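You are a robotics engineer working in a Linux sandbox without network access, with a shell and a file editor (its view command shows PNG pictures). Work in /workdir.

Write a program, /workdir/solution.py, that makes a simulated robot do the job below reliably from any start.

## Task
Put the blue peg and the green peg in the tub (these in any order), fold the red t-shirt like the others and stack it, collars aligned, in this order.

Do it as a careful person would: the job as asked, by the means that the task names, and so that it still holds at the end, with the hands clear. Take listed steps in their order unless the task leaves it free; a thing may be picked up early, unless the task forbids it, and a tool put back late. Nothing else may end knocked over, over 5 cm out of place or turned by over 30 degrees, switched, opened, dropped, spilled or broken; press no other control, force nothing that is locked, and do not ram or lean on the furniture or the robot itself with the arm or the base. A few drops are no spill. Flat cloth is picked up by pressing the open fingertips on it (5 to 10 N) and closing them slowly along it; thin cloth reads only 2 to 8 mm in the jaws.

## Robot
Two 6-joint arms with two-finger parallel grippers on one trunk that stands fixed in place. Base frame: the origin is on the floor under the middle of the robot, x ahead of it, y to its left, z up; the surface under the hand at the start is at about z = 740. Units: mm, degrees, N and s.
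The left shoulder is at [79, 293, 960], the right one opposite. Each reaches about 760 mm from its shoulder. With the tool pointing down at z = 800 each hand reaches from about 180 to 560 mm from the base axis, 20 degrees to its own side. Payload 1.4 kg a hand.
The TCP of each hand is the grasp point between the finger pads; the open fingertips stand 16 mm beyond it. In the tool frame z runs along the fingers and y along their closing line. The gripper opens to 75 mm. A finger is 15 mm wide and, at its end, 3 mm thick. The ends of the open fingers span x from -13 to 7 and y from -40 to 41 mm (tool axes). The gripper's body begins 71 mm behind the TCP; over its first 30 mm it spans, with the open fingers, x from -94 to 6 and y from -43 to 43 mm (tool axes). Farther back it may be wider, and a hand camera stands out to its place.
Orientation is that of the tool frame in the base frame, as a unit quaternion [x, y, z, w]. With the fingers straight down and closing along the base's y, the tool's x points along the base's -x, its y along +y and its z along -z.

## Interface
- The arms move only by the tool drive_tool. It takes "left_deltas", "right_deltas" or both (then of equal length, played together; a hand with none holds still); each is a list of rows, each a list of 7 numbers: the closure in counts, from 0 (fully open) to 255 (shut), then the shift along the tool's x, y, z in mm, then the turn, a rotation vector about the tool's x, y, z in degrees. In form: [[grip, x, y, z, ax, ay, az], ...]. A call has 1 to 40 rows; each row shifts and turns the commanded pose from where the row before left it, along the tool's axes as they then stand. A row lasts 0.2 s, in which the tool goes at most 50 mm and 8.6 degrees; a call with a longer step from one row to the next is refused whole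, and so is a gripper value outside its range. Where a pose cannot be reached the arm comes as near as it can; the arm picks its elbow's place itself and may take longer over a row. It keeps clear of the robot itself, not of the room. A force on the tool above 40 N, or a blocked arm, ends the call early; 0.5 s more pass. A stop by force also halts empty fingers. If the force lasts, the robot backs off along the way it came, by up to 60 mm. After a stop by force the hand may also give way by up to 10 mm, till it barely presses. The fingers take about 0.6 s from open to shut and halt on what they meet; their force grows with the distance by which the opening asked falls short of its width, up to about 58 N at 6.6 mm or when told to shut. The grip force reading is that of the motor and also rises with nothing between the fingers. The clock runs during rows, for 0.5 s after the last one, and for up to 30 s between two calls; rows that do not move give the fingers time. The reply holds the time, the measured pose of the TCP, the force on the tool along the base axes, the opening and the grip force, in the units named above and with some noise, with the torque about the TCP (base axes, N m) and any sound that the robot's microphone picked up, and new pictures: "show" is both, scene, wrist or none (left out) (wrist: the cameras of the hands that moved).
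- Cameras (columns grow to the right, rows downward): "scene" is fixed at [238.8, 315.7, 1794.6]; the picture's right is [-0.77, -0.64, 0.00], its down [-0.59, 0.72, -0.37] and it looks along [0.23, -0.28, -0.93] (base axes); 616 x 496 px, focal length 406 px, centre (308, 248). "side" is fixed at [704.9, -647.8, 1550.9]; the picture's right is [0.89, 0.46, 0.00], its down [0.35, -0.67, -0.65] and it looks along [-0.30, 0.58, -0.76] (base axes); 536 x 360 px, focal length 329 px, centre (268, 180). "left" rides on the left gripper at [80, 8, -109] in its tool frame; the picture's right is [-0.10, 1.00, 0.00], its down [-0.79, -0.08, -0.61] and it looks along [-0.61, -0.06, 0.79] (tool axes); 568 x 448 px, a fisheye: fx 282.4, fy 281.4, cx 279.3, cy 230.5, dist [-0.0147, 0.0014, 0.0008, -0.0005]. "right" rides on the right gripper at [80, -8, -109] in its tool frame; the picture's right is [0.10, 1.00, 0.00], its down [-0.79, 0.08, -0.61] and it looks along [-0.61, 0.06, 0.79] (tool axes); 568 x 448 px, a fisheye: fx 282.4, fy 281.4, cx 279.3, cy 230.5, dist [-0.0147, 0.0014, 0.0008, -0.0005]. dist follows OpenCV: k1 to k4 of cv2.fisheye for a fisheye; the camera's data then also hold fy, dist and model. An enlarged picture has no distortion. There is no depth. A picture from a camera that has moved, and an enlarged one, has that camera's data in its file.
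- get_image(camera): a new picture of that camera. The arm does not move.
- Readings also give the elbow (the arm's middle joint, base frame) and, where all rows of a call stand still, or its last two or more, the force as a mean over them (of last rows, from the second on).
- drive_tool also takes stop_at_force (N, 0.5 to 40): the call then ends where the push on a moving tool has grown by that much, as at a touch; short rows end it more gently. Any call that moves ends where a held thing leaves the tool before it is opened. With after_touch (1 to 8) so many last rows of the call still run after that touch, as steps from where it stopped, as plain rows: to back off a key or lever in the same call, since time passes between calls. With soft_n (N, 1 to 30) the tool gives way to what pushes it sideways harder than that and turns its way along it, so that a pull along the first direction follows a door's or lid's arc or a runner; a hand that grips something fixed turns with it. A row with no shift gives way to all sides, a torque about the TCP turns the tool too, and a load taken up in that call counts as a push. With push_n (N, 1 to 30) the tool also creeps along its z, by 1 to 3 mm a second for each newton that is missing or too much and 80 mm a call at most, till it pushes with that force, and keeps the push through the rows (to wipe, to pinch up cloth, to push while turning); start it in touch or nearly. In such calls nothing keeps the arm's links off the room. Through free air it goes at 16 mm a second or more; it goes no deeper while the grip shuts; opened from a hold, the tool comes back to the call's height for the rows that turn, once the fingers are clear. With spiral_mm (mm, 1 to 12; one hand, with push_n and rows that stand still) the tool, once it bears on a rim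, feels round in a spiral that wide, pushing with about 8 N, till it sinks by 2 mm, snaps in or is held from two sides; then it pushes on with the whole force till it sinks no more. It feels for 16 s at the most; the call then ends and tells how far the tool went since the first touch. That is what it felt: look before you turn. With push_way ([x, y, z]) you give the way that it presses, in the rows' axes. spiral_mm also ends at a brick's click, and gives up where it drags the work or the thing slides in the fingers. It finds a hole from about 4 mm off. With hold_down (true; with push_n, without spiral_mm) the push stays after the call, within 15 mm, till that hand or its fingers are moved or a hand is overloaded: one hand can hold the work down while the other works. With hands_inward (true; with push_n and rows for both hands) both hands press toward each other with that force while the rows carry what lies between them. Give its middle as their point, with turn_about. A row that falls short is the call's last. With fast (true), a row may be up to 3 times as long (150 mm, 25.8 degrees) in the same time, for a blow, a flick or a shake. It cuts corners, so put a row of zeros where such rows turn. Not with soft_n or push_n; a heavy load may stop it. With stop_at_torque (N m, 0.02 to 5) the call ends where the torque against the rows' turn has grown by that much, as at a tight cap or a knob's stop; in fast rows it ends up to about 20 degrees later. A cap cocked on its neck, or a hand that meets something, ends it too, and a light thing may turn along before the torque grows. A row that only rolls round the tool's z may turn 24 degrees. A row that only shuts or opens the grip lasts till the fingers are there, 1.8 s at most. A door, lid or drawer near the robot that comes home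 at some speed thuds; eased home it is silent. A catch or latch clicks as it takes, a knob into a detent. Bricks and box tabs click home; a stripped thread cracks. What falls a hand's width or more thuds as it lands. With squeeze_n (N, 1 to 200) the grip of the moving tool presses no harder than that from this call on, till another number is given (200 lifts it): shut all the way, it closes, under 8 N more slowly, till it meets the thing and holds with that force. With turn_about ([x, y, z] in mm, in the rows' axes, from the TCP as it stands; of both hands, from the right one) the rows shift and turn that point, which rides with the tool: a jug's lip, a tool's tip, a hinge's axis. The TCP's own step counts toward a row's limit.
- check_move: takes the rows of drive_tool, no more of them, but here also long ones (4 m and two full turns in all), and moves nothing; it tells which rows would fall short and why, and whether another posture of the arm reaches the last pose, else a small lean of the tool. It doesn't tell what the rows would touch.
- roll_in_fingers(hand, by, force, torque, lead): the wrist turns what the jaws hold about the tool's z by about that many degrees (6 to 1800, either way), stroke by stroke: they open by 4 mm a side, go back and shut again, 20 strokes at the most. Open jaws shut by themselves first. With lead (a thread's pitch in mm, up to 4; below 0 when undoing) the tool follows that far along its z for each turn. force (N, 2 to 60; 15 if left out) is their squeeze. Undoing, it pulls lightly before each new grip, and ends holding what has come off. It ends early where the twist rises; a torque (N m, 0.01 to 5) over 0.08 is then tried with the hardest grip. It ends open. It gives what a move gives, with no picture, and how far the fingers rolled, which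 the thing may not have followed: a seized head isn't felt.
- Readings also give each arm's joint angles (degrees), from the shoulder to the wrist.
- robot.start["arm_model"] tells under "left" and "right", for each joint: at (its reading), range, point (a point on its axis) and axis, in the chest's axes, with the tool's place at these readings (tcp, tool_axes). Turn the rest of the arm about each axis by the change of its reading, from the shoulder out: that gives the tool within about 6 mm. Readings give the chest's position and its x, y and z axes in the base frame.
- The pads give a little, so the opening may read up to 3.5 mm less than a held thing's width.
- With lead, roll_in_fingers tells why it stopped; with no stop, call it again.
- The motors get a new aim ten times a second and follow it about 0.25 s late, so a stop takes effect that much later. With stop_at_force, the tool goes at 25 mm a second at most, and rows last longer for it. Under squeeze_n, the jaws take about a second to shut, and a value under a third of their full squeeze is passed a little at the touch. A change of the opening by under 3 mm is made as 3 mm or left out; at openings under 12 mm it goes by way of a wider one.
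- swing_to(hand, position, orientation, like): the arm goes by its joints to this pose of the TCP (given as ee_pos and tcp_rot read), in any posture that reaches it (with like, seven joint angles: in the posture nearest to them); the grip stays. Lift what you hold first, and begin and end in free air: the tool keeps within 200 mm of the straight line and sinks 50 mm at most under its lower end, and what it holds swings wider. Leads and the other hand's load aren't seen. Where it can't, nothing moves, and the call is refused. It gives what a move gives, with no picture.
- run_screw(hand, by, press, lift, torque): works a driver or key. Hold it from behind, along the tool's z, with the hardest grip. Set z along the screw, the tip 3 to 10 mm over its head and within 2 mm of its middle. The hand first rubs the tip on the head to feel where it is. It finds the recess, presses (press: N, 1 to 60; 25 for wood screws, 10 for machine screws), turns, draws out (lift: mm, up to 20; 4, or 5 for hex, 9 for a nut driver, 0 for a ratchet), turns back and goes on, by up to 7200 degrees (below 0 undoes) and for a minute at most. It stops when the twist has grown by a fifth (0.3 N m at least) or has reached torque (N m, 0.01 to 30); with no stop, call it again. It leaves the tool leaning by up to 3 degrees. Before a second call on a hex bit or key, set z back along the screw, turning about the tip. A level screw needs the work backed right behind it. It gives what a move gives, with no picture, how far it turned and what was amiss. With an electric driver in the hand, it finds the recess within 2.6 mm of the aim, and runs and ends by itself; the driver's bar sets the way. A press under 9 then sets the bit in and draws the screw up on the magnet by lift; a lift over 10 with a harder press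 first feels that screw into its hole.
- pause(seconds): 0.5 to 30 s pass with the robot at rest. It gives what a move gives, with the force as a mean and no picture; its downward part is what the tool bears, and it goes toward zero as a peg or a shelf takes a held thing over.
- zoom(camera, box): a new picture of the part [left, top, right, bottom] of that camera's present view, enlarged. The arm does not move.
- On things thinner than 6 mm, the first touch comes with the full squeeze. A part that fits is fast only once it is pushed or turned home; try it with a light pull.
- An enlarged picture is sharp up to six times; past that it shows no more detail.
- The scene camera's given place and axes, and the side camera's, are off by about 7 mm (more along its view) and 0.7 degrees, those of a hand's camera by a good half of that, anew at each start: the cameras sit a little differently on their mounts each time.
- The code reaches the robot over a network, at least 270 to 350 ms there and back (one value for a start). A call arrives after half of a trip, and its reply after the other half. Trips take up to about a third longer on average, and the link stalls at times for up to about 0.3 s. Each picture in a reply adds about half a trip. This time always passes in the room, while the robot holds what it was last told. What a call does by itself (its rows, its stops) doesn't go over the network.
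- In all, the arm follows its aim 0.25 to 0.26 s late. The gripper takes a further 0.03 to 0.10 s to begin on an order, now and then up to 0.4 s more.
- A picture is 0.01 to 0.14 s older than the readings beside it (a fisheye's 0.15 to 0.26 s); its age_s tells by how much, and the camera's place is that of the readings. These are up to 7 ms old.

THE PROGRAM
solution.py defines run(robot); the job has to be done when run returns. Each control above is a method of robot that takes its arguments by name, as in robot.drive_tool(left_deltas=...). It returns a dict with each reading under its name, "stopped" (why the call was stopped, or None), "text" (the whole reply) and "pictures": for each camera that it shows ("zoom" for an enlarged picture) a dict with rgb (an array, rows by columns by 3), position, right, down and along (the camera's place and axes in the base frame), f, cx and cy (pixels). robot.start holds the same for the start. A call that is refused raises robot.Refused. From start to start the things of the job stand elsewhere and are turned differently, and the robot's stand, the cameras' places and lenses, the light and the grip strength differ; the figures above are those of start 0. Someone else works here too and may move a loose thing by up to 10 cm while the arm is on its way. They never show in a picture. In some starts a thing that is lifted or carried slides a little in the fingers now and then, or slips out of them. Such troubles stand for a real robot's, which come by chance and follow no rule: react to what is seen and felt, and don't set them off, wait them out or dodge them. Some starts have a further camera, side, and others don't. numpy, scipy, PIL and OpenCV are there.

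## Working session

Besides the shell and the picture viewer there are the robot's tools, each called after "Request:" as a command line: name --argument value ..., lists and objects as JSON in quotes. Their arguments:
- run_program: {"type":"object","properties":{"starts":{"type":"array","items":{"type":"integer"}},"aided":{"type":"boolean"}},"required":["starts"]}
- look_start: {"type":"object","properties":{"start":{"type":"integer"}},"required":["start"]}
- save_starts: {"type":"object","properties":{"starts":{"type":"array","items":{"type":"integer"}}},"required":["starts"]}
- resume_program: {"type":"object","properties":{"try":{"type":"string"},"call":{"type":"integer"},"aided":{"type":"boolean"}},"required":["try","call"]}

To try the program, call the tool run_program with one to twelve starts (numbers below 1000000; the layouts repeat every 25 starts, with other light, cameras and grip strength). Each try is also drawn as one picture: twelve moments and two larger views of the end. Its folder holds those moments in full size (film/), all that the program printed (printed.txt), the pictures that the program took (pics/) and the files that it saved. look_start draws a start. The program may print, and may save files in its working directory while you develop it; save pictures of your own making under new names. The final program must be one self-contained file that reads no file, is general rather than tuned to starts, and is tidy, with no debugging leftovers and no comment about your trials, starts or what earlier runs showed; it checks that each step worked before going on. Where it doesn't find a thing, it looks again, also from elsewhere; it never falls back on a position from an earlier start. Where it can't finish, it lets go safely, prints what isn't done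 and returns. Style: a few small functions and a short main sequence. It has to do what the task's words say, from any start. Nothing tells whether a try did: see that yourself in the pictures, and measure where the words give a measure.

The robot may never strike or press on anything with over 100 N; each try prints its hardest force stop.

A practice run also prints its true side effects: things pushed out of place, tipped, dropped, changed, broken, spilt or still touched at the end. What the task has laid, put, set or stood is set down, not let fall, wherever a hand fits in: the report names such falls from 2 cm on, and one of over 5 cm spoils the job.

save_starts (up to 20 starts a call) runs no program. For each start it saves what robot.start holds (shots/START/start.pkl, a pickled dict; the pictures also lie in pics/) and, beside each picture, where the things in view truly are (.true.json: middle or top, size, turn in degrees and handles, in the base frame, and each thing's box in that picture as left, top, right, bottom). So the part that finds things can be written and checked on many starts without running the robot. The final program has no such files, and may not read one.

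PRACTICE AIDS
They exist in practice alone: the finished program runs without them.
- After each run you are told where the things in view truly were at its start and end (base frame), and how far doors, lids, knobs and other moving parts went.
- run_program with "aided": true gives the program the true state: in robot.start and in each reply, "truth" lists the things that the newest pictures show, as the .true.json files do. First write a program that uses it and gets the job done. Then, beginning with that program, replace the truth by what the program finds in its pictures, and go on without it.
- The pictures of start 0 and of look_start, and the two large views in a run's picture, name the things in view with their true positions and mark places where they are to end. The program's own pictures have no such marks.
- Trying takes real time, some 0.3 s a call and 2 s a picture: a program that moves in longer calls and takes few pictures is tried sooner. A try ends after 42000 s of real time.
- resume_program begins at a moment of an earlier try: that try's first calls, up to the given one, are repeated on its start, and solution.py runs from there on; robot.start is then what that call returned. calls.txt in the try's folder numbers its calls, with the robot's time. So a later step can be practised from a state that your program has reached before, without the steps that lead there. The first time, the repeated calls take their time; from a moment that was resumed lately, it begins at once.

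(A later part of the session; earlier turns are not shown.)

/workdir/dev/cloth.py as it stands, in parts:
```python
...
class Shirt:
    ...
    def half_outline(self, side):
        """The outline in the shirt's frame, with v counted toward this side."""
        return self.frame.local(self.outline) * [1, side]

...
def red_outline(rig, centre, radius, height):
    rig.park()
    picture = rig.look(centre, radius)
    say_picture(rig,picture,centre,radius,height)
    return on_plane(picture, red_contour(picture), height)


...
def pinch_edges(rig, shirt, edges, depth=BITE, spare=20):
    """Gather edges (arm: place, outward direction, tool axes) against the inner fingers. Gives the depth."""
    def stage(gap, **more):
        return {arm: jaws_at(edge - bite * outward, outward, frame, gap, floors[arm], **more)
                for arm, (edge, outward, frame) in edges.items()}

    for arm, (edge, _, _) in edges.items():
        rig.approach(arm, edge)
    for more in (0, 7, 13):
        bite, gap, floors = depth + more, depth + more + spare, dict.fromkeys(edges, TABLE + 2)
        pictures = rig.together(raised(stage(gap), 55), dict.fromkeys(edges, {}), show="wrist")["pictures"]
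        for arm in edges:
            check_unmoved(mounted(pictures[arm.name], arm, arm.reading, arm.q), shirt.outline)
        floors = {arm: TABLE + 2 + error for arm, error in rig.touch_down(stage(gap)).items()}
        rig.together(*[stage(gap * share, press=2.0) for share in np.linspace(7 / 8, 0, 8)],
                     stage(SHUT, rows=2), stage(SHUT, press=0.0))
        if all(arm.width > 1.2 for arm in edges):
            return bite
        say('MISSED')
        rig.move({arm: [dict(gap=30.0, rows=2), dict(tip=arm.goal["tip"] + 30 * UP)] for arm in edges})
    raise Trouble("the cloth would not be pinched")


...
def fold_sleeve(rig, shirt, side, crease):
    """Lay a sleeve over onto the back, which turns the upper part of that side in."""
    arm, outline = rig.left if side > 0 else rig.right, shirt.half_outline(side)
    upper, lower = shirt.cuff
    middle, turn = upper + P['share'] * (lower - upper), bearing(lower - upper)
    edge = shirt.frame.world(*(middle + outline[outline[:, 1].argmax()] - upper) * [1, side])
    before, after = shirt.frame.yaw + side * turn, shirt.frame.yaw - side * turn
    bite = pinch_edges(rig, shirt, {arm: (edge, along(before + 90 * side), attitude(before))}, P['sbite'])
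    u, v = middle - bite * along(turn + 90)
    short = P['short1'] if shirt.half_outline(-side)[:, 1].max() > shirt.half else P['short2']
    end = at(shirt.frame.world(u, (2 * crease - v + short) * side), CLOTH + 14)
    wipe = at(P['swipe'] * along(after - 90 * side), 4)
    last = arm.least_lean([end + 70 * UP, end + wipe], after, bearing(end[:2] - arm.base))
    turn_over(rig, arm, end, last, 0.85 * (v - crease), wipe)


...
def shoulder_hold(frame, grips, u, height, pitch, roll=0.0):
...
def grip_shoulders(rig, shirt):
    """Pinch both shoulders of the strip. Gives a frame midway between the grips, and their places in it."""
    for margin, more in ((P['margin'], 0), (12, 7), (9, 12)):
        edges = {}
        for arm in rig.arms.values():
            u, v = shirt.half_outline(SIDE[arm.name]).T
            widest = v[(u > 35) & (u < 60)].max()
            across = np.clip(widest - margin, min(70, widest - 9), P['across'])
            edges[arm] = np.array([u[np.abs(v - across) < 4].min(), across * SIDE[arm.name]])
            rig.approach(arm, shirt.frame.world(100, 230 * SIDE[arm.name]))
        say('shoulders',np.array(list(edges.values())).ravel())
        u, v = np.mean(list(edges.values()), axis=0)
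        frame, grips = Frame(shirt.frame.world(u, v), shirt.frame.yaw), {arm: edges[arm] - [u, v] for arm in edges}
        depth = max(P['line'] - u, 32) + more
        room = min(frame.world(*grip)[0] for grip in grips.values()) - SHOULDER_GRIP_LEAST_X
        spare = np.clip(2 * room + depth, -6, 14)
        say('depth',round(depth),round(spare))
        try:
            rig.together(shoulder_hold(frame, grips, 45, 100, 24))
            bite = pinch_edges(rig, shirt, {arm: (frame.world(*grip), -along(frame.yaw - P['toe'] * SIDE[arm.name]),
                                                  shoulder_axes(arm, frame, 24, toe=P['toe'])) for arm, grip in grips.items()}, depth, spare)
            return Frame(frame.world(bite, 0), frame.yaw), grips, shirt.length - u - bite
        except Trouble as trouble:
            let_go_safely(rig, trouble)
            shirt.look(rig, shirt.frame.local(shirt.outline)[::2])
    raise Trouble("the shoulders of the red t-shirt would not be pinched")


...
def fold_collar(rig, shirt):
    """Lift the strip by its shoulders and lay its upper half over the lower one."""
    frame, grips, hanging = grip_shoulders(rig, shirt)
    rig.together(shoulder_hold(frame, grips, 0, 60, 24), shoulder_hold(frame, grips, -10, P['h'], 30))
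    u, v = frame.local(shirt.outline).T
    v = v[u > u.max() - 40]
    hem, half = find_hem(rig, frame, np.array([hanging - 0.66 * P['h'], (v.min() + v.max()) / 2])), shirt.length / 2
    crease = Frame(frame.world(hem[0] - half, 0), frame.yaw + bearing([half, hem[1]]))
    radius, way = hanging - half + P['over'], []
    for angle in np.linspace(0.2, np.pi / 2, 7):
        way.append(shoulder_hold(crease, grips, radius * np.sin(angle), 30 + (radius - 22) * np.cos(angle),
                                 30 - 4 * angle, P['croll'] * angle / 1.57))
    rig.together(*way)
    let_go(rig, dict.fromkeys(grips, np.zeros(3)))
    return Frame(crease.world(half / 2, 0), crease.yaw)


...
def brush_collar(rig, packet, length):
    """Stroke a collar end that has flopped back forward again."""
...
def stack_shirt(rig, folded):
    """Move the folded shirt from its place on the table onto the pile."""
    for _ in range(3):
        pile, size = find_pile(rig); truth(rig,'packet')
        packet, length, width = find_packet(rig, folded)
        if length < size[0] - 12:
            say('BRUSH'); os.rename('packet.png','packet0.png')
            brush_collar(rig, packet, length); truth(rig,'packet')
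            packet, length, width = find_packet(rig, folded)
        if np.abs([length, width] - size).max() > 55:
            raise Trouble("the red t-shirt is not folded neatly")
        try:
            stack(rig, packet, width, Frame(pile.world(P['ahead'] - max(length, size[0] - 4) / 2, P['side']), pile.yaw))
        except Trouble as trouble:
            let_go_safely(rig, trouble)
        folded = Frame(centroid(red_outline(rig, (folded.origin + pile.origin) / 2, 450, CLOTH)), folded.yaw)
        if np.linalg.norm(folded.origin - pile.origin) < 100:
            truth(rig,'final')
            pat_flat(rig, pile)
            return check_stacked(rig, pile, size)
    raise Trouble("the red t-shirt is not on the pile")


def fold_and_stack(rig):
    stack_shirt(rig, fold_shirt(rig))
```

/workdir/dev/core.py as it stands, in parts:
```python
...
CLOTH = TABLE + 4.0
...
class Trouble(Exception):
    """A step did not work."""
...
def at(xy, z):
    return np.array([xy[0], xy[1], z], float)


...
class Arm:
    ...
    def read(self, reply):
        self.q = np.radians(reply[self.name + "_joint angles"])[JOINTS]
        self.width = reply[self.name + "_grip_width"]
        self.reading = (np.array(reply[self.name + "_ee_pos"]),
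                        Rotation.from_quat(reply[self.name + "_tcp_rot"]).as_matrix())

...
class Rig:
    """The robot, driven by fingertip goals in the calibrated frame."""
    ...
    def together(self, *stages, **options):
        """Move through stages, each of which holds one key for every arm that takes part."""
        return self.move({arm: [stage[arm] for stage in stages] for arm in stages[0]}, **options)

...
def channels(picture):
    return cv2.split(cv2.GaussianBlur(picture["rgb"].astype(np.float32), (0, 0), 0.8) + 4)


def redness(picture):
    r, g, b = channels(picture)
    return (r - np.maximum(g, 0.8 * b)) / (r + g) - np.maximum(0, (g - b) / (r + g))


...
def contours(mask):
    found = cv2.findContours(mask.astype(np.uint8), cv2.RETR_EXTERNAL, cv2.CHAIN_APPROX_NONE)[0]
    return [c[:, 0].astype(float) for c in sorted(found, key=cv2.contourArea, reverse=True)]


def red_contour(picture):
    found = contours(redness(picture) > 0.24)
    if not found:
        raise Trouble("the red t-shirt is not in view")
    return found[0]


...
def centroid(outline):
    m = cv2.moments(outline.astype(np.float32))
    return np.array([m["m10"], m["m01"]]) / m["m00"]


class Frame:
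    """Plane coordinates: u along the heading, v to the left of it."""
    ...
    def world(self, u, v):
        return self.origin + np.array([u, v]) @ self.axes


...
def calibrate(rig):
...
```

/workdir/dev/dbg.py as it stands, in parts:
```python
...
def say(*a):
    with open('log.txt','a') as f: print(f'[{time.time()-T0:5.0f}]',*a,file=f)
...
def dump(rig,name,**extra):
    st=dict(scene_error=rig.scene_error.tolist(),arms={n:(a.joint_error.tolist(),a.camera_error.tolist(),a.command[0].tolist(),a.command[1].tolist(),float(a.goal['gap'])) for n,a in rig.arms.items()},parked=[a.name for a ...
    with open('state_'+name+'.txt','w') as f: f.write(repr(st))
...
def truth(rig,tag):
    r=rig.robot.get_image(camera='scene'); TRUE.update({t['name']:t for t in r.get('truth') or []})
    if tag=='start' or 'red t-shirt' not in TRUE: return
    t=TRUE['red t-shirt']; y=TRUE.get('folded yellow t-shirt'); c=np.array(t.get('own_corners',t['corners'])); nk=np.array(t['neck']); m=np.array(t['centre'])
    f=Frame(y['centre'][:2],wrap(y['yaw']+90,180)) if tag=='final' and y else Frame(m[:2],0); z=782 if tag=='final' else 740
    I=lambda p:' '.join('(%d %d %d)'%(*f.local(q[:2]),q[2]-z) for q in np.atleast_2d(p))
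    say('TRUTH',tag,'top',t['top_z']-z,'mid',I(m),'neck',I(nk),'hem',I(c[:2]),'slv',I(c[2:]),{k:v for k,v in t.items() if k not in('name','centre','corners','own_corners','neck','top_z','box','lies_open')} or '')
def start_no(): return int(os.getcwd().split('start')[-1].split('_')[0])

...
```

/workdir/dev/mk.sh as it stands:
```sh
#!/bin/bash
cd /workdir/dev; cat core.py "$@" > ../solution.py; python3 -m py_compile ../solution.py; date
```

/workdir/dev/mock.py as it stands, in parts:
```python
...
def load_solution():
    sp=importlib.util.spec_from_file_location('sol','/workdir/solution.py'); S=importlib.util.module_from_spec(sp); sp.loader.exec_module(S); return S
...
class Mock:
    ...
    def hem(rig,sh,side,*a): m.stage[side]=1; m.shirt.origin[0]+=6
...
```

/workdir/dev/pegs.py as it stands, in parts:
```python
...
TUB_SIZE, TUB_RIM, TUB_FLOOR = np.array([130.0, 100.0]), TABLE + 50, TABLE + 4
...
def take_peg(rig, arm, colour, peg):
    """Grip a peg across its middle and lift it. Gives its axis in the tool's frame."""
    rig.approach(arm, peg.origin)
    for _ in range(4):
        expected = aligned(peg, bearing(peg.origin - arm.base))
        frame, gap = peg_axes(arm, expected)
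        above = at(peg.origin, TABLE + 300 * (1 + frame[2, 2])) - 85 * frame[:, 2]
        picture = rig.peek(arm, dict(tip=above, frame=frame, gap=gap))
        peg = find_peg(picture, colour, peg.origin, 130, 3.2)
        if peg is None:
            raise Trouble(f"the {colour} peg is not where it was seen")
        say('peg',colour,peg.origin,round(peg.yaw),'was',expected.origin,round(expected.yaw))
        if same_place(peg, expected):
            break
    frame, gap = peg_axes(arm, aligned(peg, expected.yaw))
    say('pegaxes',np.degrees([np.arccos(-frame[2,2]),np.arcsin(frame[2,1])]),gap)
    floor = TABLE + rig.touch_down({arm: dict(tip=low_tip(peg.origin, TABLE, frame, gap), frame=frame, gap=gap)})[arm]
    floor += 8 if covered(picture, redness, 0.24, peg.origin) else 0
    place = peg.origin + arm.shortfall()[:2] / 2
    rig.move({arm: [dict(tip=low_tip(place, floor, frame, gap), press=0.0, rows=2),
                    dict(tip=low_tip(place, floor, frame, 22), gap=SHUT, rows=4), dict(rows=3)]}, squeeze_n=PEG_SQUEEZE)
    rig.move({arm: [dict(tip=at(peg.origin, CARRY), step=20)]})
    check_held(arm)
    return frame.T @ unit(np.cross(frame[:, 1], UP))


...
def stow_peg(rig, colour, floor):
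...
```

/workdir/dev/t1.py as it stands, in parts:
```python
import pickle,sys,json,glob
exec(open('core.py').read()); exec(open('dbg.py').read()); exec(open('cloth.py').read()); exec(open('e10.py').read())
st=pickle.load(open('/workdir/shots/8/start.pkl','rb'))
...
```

View /workdir/m0.png

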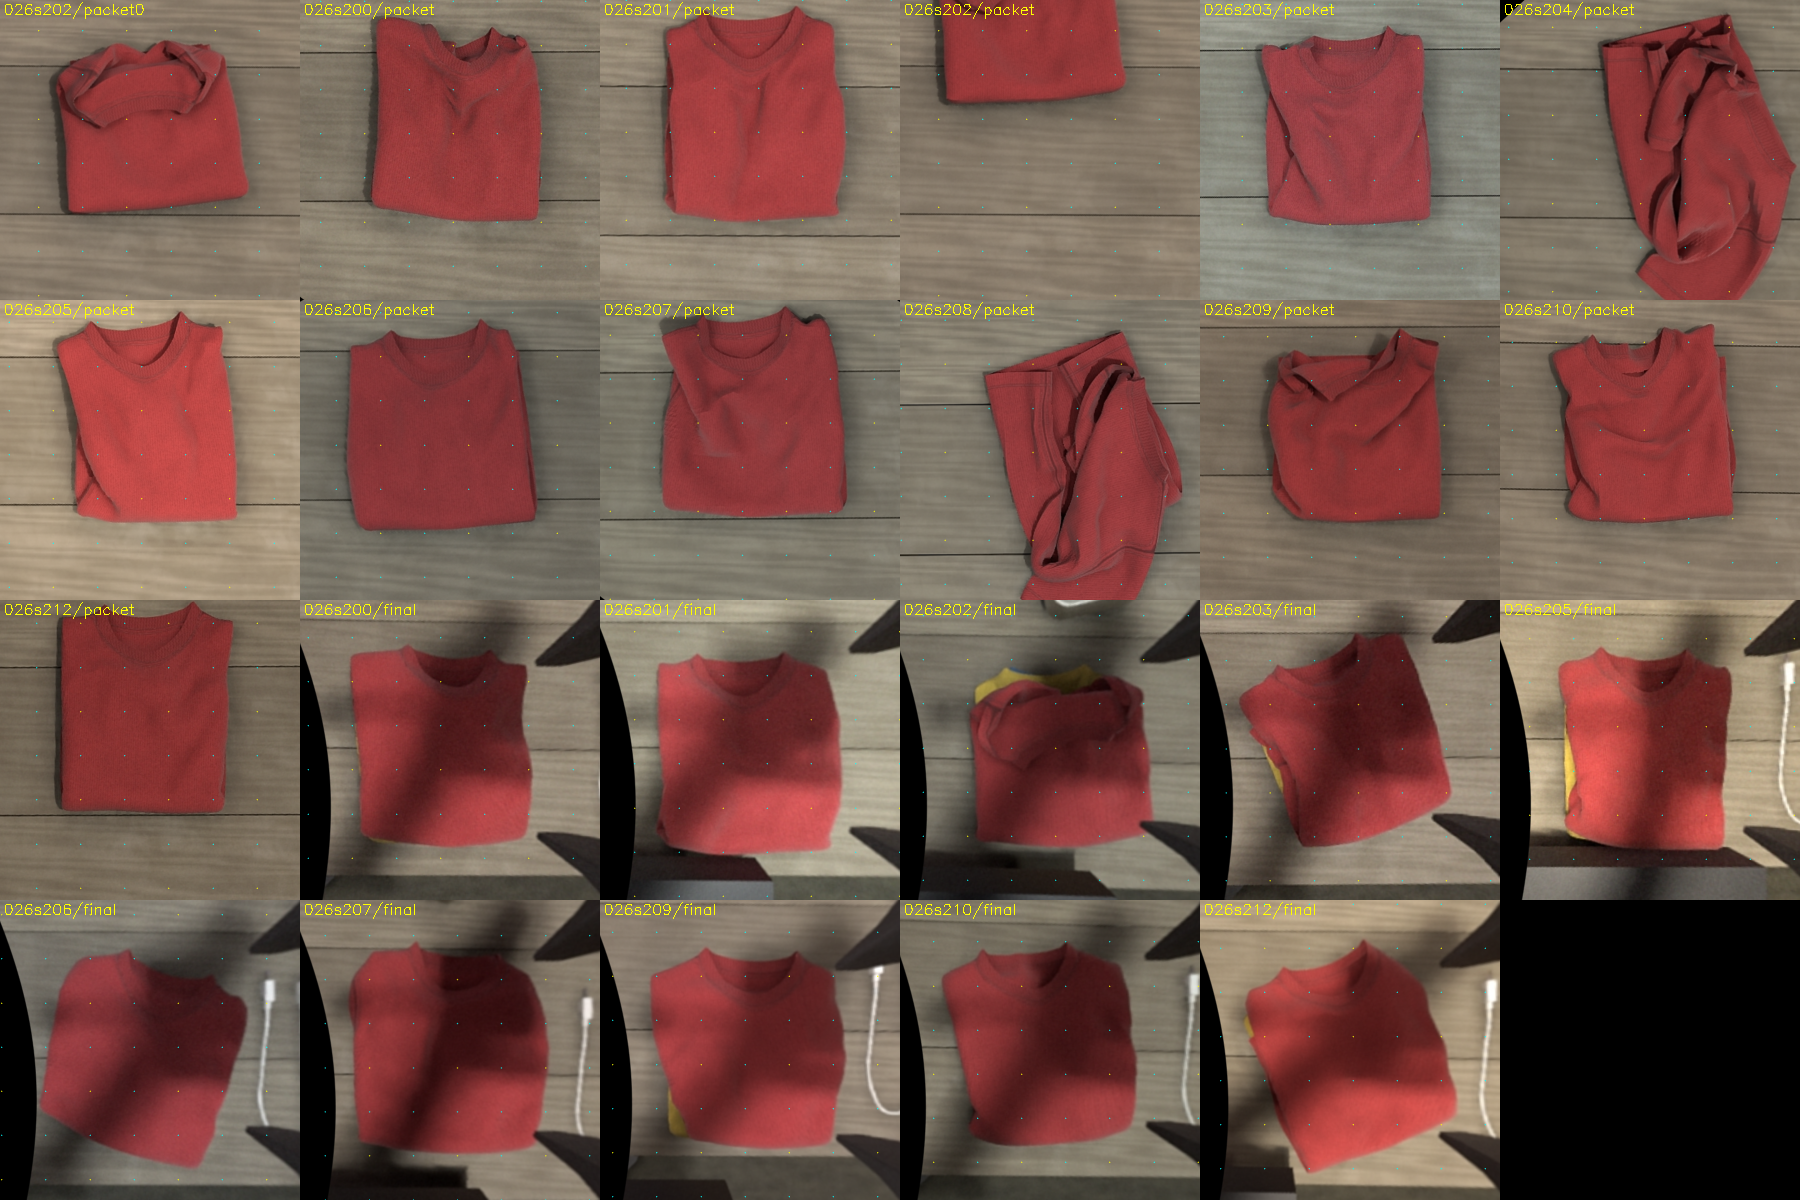

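```bash
cd /workdir/runs; for s in 204 208; do echo == $s; sed -n '/\] shoulders/,/TRUTH packet/p' 026_start$s/log.txt | cut -c9-150 | sed 's/rot \[[^]]*\]//' | grep -E "pinch_edges|fold_collar|touch_down" | tail -10; done; cat > ../dev/r6.py <<'E'
import glob,re,numpy as np,sys
N=lambda s:[float(x) for x in re.findall(r'-?\d+\.?\d*',s)]
for d in sorted(glob.glob('/workdir/runs/'+sys.argv[1]+'_*')):
    L=[l[8:].strip() for l in open(d+'/log.txt')]
    try: i=next(i for i,l in enumerate(L) if l.startswith('shoulders'))
    except StopIteration: continue
    look=N([l for l in L[:i] if l.startswith('LOOK')][-1]); sh=N(L[i]); dp=N(L[i+1])
    w={h:[l.split(' w ')[1].strip() for l in L[i:] if re.search(r'(pinch_edges|fold_collar) '+h,l) and float(l.split(' w ')[1].split()[0])<20] for h in 'lr'}
    pk=[l for l in L if l.startswith('PACKET')]; tp=[l for l in L if l.startswith('TRUTH packet')]
    print(d.split('start')[1],'L edge%3d in%3d bite%3d'%(sh[0],look[3]-sh[1],(sh[0]+sh[2])/2*0+dp[0]),','.join(w['l']).ljust(20),'R edge%3d in%3d'%(sh[2],look[11]+sh[3]),','.join(w['r']).ljust(20),'top',N(tp[0])[0] if tp else '')
E
python3 ../dev/r6.py '02[3456]'
```

```text
== 204
 295.6 pinch_edges l goal [236.9 153.8 799.8] off [1.5 2.1 1.3]  F [0.6 1.1 1.8] w 38.0 
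 295.6 pinch_edges r goal [243.6   6.5 799.8] off [ 0.6 -4.2 -1.9]  F [ 0.4 -0.1  1.4] w 37.3 
 298.0 touch_down l goal [236.9 153.8 744.8] off [-3.2  3.2 -0.7]  F [-0.3  1.4  9.5] w 38.0 
 298.0 touch_down r goal [243.6   6.5 744.8] off [-0.1 -1.4  2.5]  F [ 0.4 -1.7 10.9] w 37.3 
 301.0 pinch_edges l goal [255.6 151.8 744.1] off [-3.9 -0.7  1.4]  F [-3.8 -0.6  1.9] w 1.7 
 301.0 pinch_edges r goal [261.8  11.  747.3] off [-4.4 -0.2  1.3]  F [-3.4 -3.1  2. ] w 3.6 
 304.3 fold_collar l goal [ 245.3  162.6 1015. ] off [ 1.4 -1.1  0.9]  F [-3.4 -0.5 -3.5] w 0.0 
 304.3 fold_collar r goal [ 253.1   -1.2 1015. ] off [ 0.2  2.  -0.1]  F [ 0.1  1.  -1.9] w 3.6 
 308.7 fold_collar l goal [452.9 179.4 770. ] off [ 0.7 -1.8  0.9]  F [-5.6  0.3  0.7] w 0.0 
 308.7 fold_collar r goal [462.8  15.6 770. ] off [2.3 3.7 3.7]  F [-8.4 -5.   0.3] w 3.6 
== 208
 300.2 pinch_edges l goal [251.5  61.9 799.8] off [ 0.3  0.6 -1.3]  F [0.  0.2 2.1] w 46.1 
 300.2 pinch_edges r goal [261.2 -85.8 799.8] off [-0.5 -2.  -0.9]  F [-0.6 -0.9  1.8] w 46.1 
 303.0 touch_down l goal [251.5  61.9 744.8] off [-1.1  1.2  1.6]  F [ 0.1  0.3 10.6] w 46.1 
 303.0 touch_down r goal [261.2 -85.8 744.8] off [-1.7 -3.  -0.1]  F [-0.3 -1.2  8.4] w 46.1 
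 306.0 pinch_edges l goal [274.4  59.5 746.5] off [-5.4 -0.2  1.3]  F [-3.9  0.8  1.6] w 1.5 
 306.0 pinch_edges r goal [283.5 -80.3 744.8] off [-3.8  1.4  2.5]  F [-4.5 -1.6  2.5] w 3.6 
 309.3 fold_collar l goal [ 264.1   70.3 1015. ] off [ 1.9 -3.6  0.9]  F [-0.5 -0.9 -2.1] w 0.0 
 309.3 fold_collar r goal [ 274.8  -92.5 1015. ] off [1.2 2.  0.8]  F [-0.6  1.4 -2.3] w 3.6 
 313.9 fold_collar l goal [506.9  54.8 770. ] off [-8.6  0.1 -5.8]  F [-10.9   3.4  -0.1] w 0.0 
 313.9 fold_collar r goal [ 493.6 -107.9  770. ] off [-2.7  2.1  0.3]  F [-7.3 -2.4  0.8] w 3.6 
125 L edge 21 in 14 bite 34 2.4,2.4,2.4          R edge 20 in 13 4.8,4.8,4.4          top 42.0
126 L edge 13 in 10 bite 34 1.9,1.9,1.7,1.7      R edge 14 in 13 1.0,2.4,2.4,2.4      top 38.0
127 L edge 14 in 11 bite 34 0.0,0.0,2.0,2.0,2.0  R edge 13 in 12 2.8,2.5,2.5,2.5,2.5  top 41.0
128 L edge 21 in 14 bite 34 1.9,1.9,1.9          R edge 19 in 14 1.3,1.3,1.3          top 39.0
129 L edge 21 in 14 bite 41 2.4,2.4,2.4          R edge 15 in 12 3.1,3.1,3.1          top 37.0
130 L edge 27 in 12 bite 34 4.3,2.8,2.8          R edge 21 in 13 4.0,3.8,3.8          top 40.0
131 L edge 27 in 13 bite 34 2.2,2.2,2.2          R edge 18 in 12 2.5,2.5,2.5          top 52.0
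132 L edge 19 in 14 bite 34 2.2,2.2,2.2          R edge 14 in 12 4.3,4.3,2.5          top 37.0
133 L edge 17 in 13 bite 34 2.2,2.2,2.2          R edge 14 in 10 3.3,3.3,3.3          top 42.0
135 L edge 23 in 14 bite 34 2.6,2.6,2.6          R edge 18 in 13 2.6,2.6,2.6          top 42.0
136 L edge 20 in 14 bite 34 3.3,3.3,3.3          R edge 18 in 11 4.2,4.2,4.0          top 35.0
137 L edge 17 in 10 bite 34 2.1,2.1,2.3,2.3,2.3  R edge 16 in 14 0.0,0.0,1.7,1.7,1.7  top 36.0
150 L edge 14 in 11 bite 39 2.1,1.9,1.9,1.9      R edge 21 in 14 3.0,3.0,3.0,3.0      top 45.0
151 L edge 18 in  6 bite 39 1.9,1.9,1.9,1.9      R edge 16 in 13 5.0,5.0,5.0,5.0      top 42.0
152 L edge 23 in 14 bite 39 2.4,2.4,2.4,2.4      R edge 11 in  8 2.9,2.9,2.9,2.9      top 40.0
153 L edge 18 in 12 bite 39 3.5,3.5,3.5,3.5      R edge 21 in 14 3.1,2.7,2.7,2.7      top 40.0
154 L edge 21 in 14 bite 52 6.5,6.5,6.2,6.2      R edge 20 in 13 5.8,5.5,5.5,5.5      top 62.0
155 L edge 20 in 14 bite 46 3.3,3.3,3.3,3.3      R edge 15 in 12 3.0,3.0,2.6,2.6      top 60.0
156 L edge 33 in  8 bite 39 5.7,5.7,5.7,5.6      R edge 23 in 13 5.7,5.7,5.7,5.7      top 62.0
157 L edge 24 in 14 bite 39 6.0,5.9,5.9,5.9      R edge 16 in 12 4.8,3.4,3.4,3.4      top 42.0
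158 L edge 26 in 12 bite 39 3.4,3.4,3.4,3.4      R edge 21 in 13 5.2,5.2,5.2,5.2      top 63.0
159 L edge 25 in 14 bite 39 1.8,1.6,1.8,1.8      R edge 22 in 12 3.3,3.2,3.2,3.2      top 40.0
160 L edge 24 in 14 bite 39 3.6,3.4,3.4,3.4      R edge 18 in 12 3.1,3.1,3.1,2.9      top 47.0
162 L edge 19 in 14 bite 39 2.7,2.7,2.7,2.7      R edge 24 in 14 2.9,2.9,2.9,2.9      top 32.0
175 L edge 25 in 11 bite 32 0.0,0.0,0.0,1.8,1.8,1.8 R edge 25 in  8 3.0,3.0,3.0,3.6,3.6,3.6 top 67.0
176 L edge 15 in 11 bite 38 2.5,2.5,2.3          R edge 20 in 12 2.5,2.5,2.5          top 33.0
177 L edge 18 in 10 bite 39 2.3,2.3,2.3          R edge 15 in 12 3.1,3.1,3.1          top 40.0
178 L edge 15 in 11 bite 39 2.3,2.1,2.3          R edge 18 in 13 3.1,3.1,3.1          top 46.0
179 L edge 22 in 14 bite 37 2.9,2.6,2.6          R edge 16 in 12 4.7,4.7,4.4          top 36.0
180 L edge 21 in 14 bite 36 2.5,2.5,2.5          R edge 17 in 12 2.8,2.8,2.8          top 40.0
181 L edge 26 in 13 bite 32 2.4,2.4,2.4          R edge 20 in 13 2.6,2.4,2.4          top 36.0
182 L edge 18 in  8 bite 39 2.2,2.2,2.2          R edge 15 in 11 5.0,3.3,3.3          top 55.0
183 L edge 21 in 14 bite 36 2.7,2.7,2.7          R edge 17 in 11 2.9,2.9,2.9          top 58.0
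184 L edge 30 in 12 bite 40 2.2,2.0,1.9          R edge 21 in  8 4.4,4.3,4.2          top 60.0
185 L edge 23 in 14 bite 45 3.2,2.9,2.9          R edge 17 in 12 2.9,2.9,2.9          top 40.0
187 L edge 29 in 14 bite 32 2.3,2.3,2.3          R edge 23 in 13 2.3,2.3,2.3          top 36.0
200 L edge 19 in 20 bite 34 1.6,1.6,1.6          R edge 16 in 10 2.6,2.5,2.5          top 54.0
201 L edge 15 in 14 bite 35 2.3,2.3,2.3          R edge 17 in 18 1.6,1.6,1.6          top 43.0
202 L edge 17 in 13 bite 55 3.4,3.1,3.1          R edge 16 in  7 8.3,8.1,5.2          top 60.0
203 L edge 19 in 18 bite 53 3.4,3.1,3.1          R edge 18 in 14 3.9,3.9,3.9          top 48.0
204 L edge 22 in 19 bite 32 1.7,0.0,0.0          R edge 19 in 16 3.6,3.6,3.6          top 56.0
205 L edge 20 in 19 bite 34 1.8,1.8,1.8          R edge 15 in 11 3.9,3.9,3.9          top 49.0
206 L edge 22 in 20 bite 32 0.0,0.0,1.8,1.8,1.8  R edge 18 in 12 4.0,2.5,2.5,2.5,2.5  top 35.0
207 L edge 22 in 22 bite 52 4.3,4.0,4.0          R edge 16 in 12 4.3,4.3,4.0          top 50.0
208 L edge 21 in 24 bite 32 1.5,0.0,0.0          R edge 21 in 13 3.6,3.6,3.6          top 57.0
209 L edge 22 in 23 bite 32 0.0,1.7,1.7,1.7      R edge 18 in 12 4.2,2.0,2.0,2.0      top 64.0
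210 L edge 23 in 23 bite 49 4.2,4.0,3.8          R edge 22 in 14 3.8,3.8,3.7          top 44.0
212 L edge 19 in 16 bite 32 2.2,2.2,2.2          R edge 21 in 18 2.8,2.8,2.8          top 38.0
```

```bash
cd /workdir/dev; cat > r7.py <<'E'
import mock,json,numpy as np,cv2,glob,re
S=mock.load_solution()
W={'hem':[],'slv':[]}
for d in glob.glob('/workdir/runs/02[3456]_*'):
    L=[l[8:] for l in open(d+'/log.txt')]; k=0
    for a,b in zip(L,L[1:]):
        if 'pinch_edges' in a and 'turn_over' in b: W['hem' if k%2==0 else 'slv'].append((float(a.split(' w ')[1].split()[0]),float(b.split(' w ')[1].split()[0]))); k+=1
for k,v in W.items(): v=np.array(v); print(k,len(v),np.sort(v[:,0])[:14],'after',np.sort(v[:,1])[:5])
ims=[]
for d in ('026_start201','025_start176','023_start130','026_start206'):
    f=sorted(glob.glob(f'/workdir/runs/{d}/pics/*_right.png'))[-1]; im=cv2.imread(f); p=dict(rgb=im[:,:,::-1].copy())
    cv2.polylines(im,[S.red_contour(p).astype(np.int32)],True,(0,255,0),1)
    cv2.polylines(im,[S.contours(S.redness(p)*(p['rgb'][...,0]>45)>0.3)[0].astype(np.int32)],True,(255,255,0),1); ims.append(im[60:,60:-60])
cv2.imwrite('/workdir/m0.png',np.hstack(ims))
E
python3 r7.py
```

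```text
hem 97 [1.8 2.  2.5 2.5 2.6 2.6 2.6 2.6 2.7 2.7 2.7 2.7 2.7 2.7] after [1.8 2.  2.3 2.4 2.5]
slv 96 [2.1 2.5 2.5 2.6 2.7 2.7 2.7 2.7 2.8 2.9 2.9 2.9 2.9 2.9] after [2.1 2.1 2.2 2.3 2.6]
```

View /workdir/m0.png

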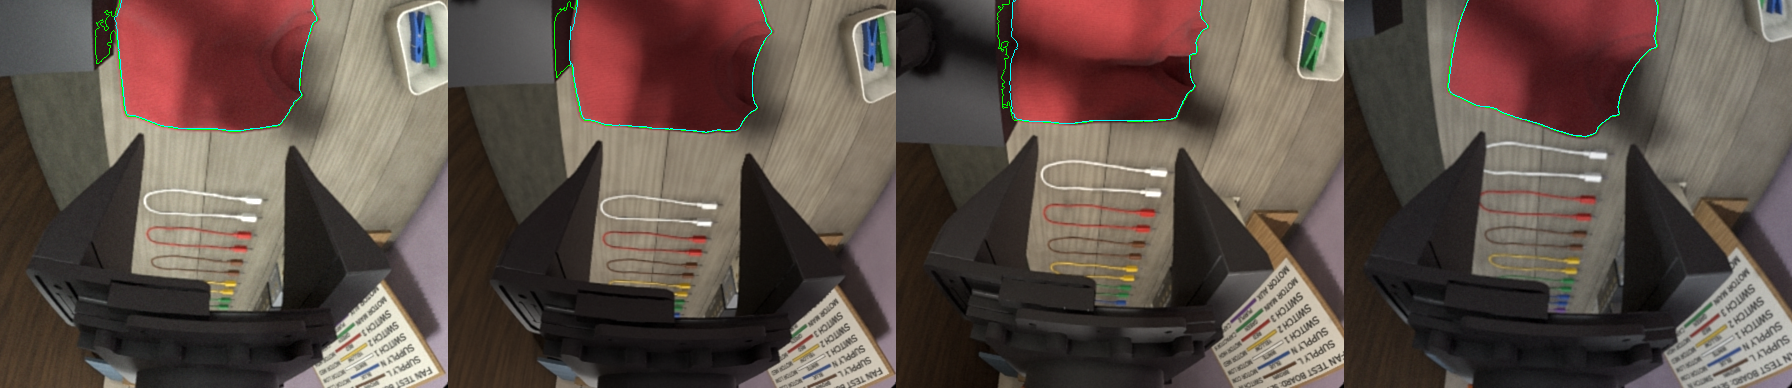

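```bash
cd /workdir/dev; python3 - <<'E'
def rep(a,b):
    global s
    assert s.count(a)==1,a
    s=s.replace(a,b)
s=open('core.py').read()
rep('''    found = contours(redness(picture) > 0.24)
    if not found:
        raise Trouble("the red t-shirt is not in view")
    return found[0]
''','''    red, light = redness(picture) > 0.24, channels(picture)[0]
    if not red.any():
        raise Trouble("the red t-shirt is not in view")
    return contours(red & (light > 0.25 * np.percentile(light[red], 90)))[0]
''')
open('core.py','w').write(s)
s=open('pegs.py').read()
rep("    say('pegaxes',np.degrees([np.arccos(-frame[2,2]),np.arcsin(frame[2,1])]),gap)\n","")
open('pegs.py','w').write(s)
s=open('cloth.py').read()
rep('''    for more in (0, 7, 13):''','''    for more, thickness in ((0, 1.75), (6, 1.4), (12, 1.0)):''')
rep("all(arm.width > 1.2 for arm in edges)","all(arm.width > thickness for arm in edges)")
rep('''    short = P['short1'] if shirt.half_outline(-side)[:, 1].max() > shirt.half else P['short2']
    end = at(shirt.frame.world(u, (2 * crease - v + short) * side), CLOTH + 14)
''','''    higher, short = (0, P['short1']) if shirt.half_outline(-side)[:, 1].max() > shirt.half else (P['up2'], P['short2'])
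    end = at(shirt.frame.world(u - higher, (2 * crease - v + short) * side), CLOTH + 14)
''')
rep("for margin, more in ((P['margin'], 0), (12, 7), (9, 12)):","for margin in (P['margin'], 12, 9):")
rep("depth = max(P['line'] - u, 32) + more","depth = P['cbite']")
rep('''            return Frame(frame.world(bite, 0), frame.yaw), grips, shirt.length - u - bite
''','''            frame = Frame(frame.world(bite, 0), frame.yaw)
            rig.together(shoulder_hold(frame, grips, 0, 60, 24))
            if all(arm.width > 0.8 for arm in grips):
                return frame, grips, shirt.length - u - bite
            rig.together(shoulder_hold(frame, grips, -bite / 2, 20, 24))
            raise Trouble("a shoulder slipped out of the jaws")
''')
rep('''    rig.together(shoulder_hold(frame, grips, 0, 60, 24), shoulder_hold(frame, grips, -10, P['h'], 30))
''','''    rig.together(shoulder_hold(frame, grips, -10, P['h'], 30))
''')
rep('''            brush_collar(rig, packet, length); truth(rig,'packet')
''','''            brush_collar(rig, packet, length); truth(rig,'packet')
            folded = Frame(centroid(red_outline(rig, folded.origin, 400, CLOTH)), folded.yaw)
''')
open('cloth.py','w').write(s)
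E
cat > e21.py <<'E'

P=dict(spress=3.,back=54,more=0,wipe=45,wdir=90,wrise=8,rise=55,short1=13,short2=3,up2=12,margin=14,spread=8,h=275,over=37,croll=-10,toe=10,
       depth=37,ltilt=74,H=230,low=35,sag=2,sweep=180,loose=1,side=-5,g=75,rear=25,rshare=.6,rsplay=-25,share=0.3,sbite=42,swipe=55,ahead=4,
       cbite=38,across=81,lift=.5,brush=27)
VARIANTS={n:dict(brush=(24,30)[n%2]) for n in range(25)}
def experiment(robot):
    rig=Rig(robot); P.update(VARIANTS[start_no()%25]); say(VARIANTS[start_no()%25])
    say('fit',calibrate(rig)); dump(rig,'cal'); truth(rig,'start')
    try:
        stow_peg(rig,'blue',TUB_FLOOR); stow_peg(rig,'green',TUB_FLOOR+12)
    except Trouble as t: say('PEGFAIL',t)
    try: fold_and_stack(rig)
    finally: truth(rig,'final')
E
./mk.sh dbg.py pegs.py cloth.py e21.py; (for n in 0 5 6 12; do python3 mock.py 'FAILED|shoulders|RESULT' $n > /tmp/mk$n.txt & done; wait; cat /tmp/mk{0,5,6,12}.txt | tr '\n' ' ' | sed 's/==/\n==/g'); cat > s2.sh <<'E'
#!/bin/bash
cd /workdir/runs; L=$(ls | tail -1 | cut -c1-3); for d in $(ls -d ${1:-$L}_* | sort -t t -k3 -n); do echo "== ${d#*start} $(head -1 $d/log.txt | cut -c9- | tr -d "' {}") $(grep LOOK $d/log.txt | tail -1 | cut -d']' -f3-)"; grep -E "TROUBLE|PEGFAIL|Trouble:|Error|MISSED|BRUSH|PACKET|TRUTH packet|RESULT${2:+|$2}" $d/log.txt | sed 's/^\[[ 0-9]*\]//; s/ hem (.*//; s/mid ([^)]*)//; s/TRUTH packet//' | cut -c1-105 | tr '\n' '|'; grep "TRUTH final" $d/log.txt | tail -1 | cut -c21-140 | sed 's/hem.*slv/slv/'; done
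E
chmod +x s2.sh
```

```text
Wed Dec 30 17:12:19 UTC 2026

== 0     shoulders [ 12.7  81.   13.4 -81. ]    RESULT [2.9 3.4] [-2.3 -1.7] -0.4 
== 5     shoulders [ 13.2  81.   13.3 -81. ]    RESULT [2.3 3.7] [-2.1 -0.3] -0.2 
== 6     shoulders [ 13.2  81.   12.2 -81. ]    RESULT [2.6 4.9] [-3.4 -1.4] -0.0 
== 12     shoulders [ 12.9  81.   12.3 -81. ]    RESULT [3.  3.5] [-2.5 -0.7] 0.0 
```

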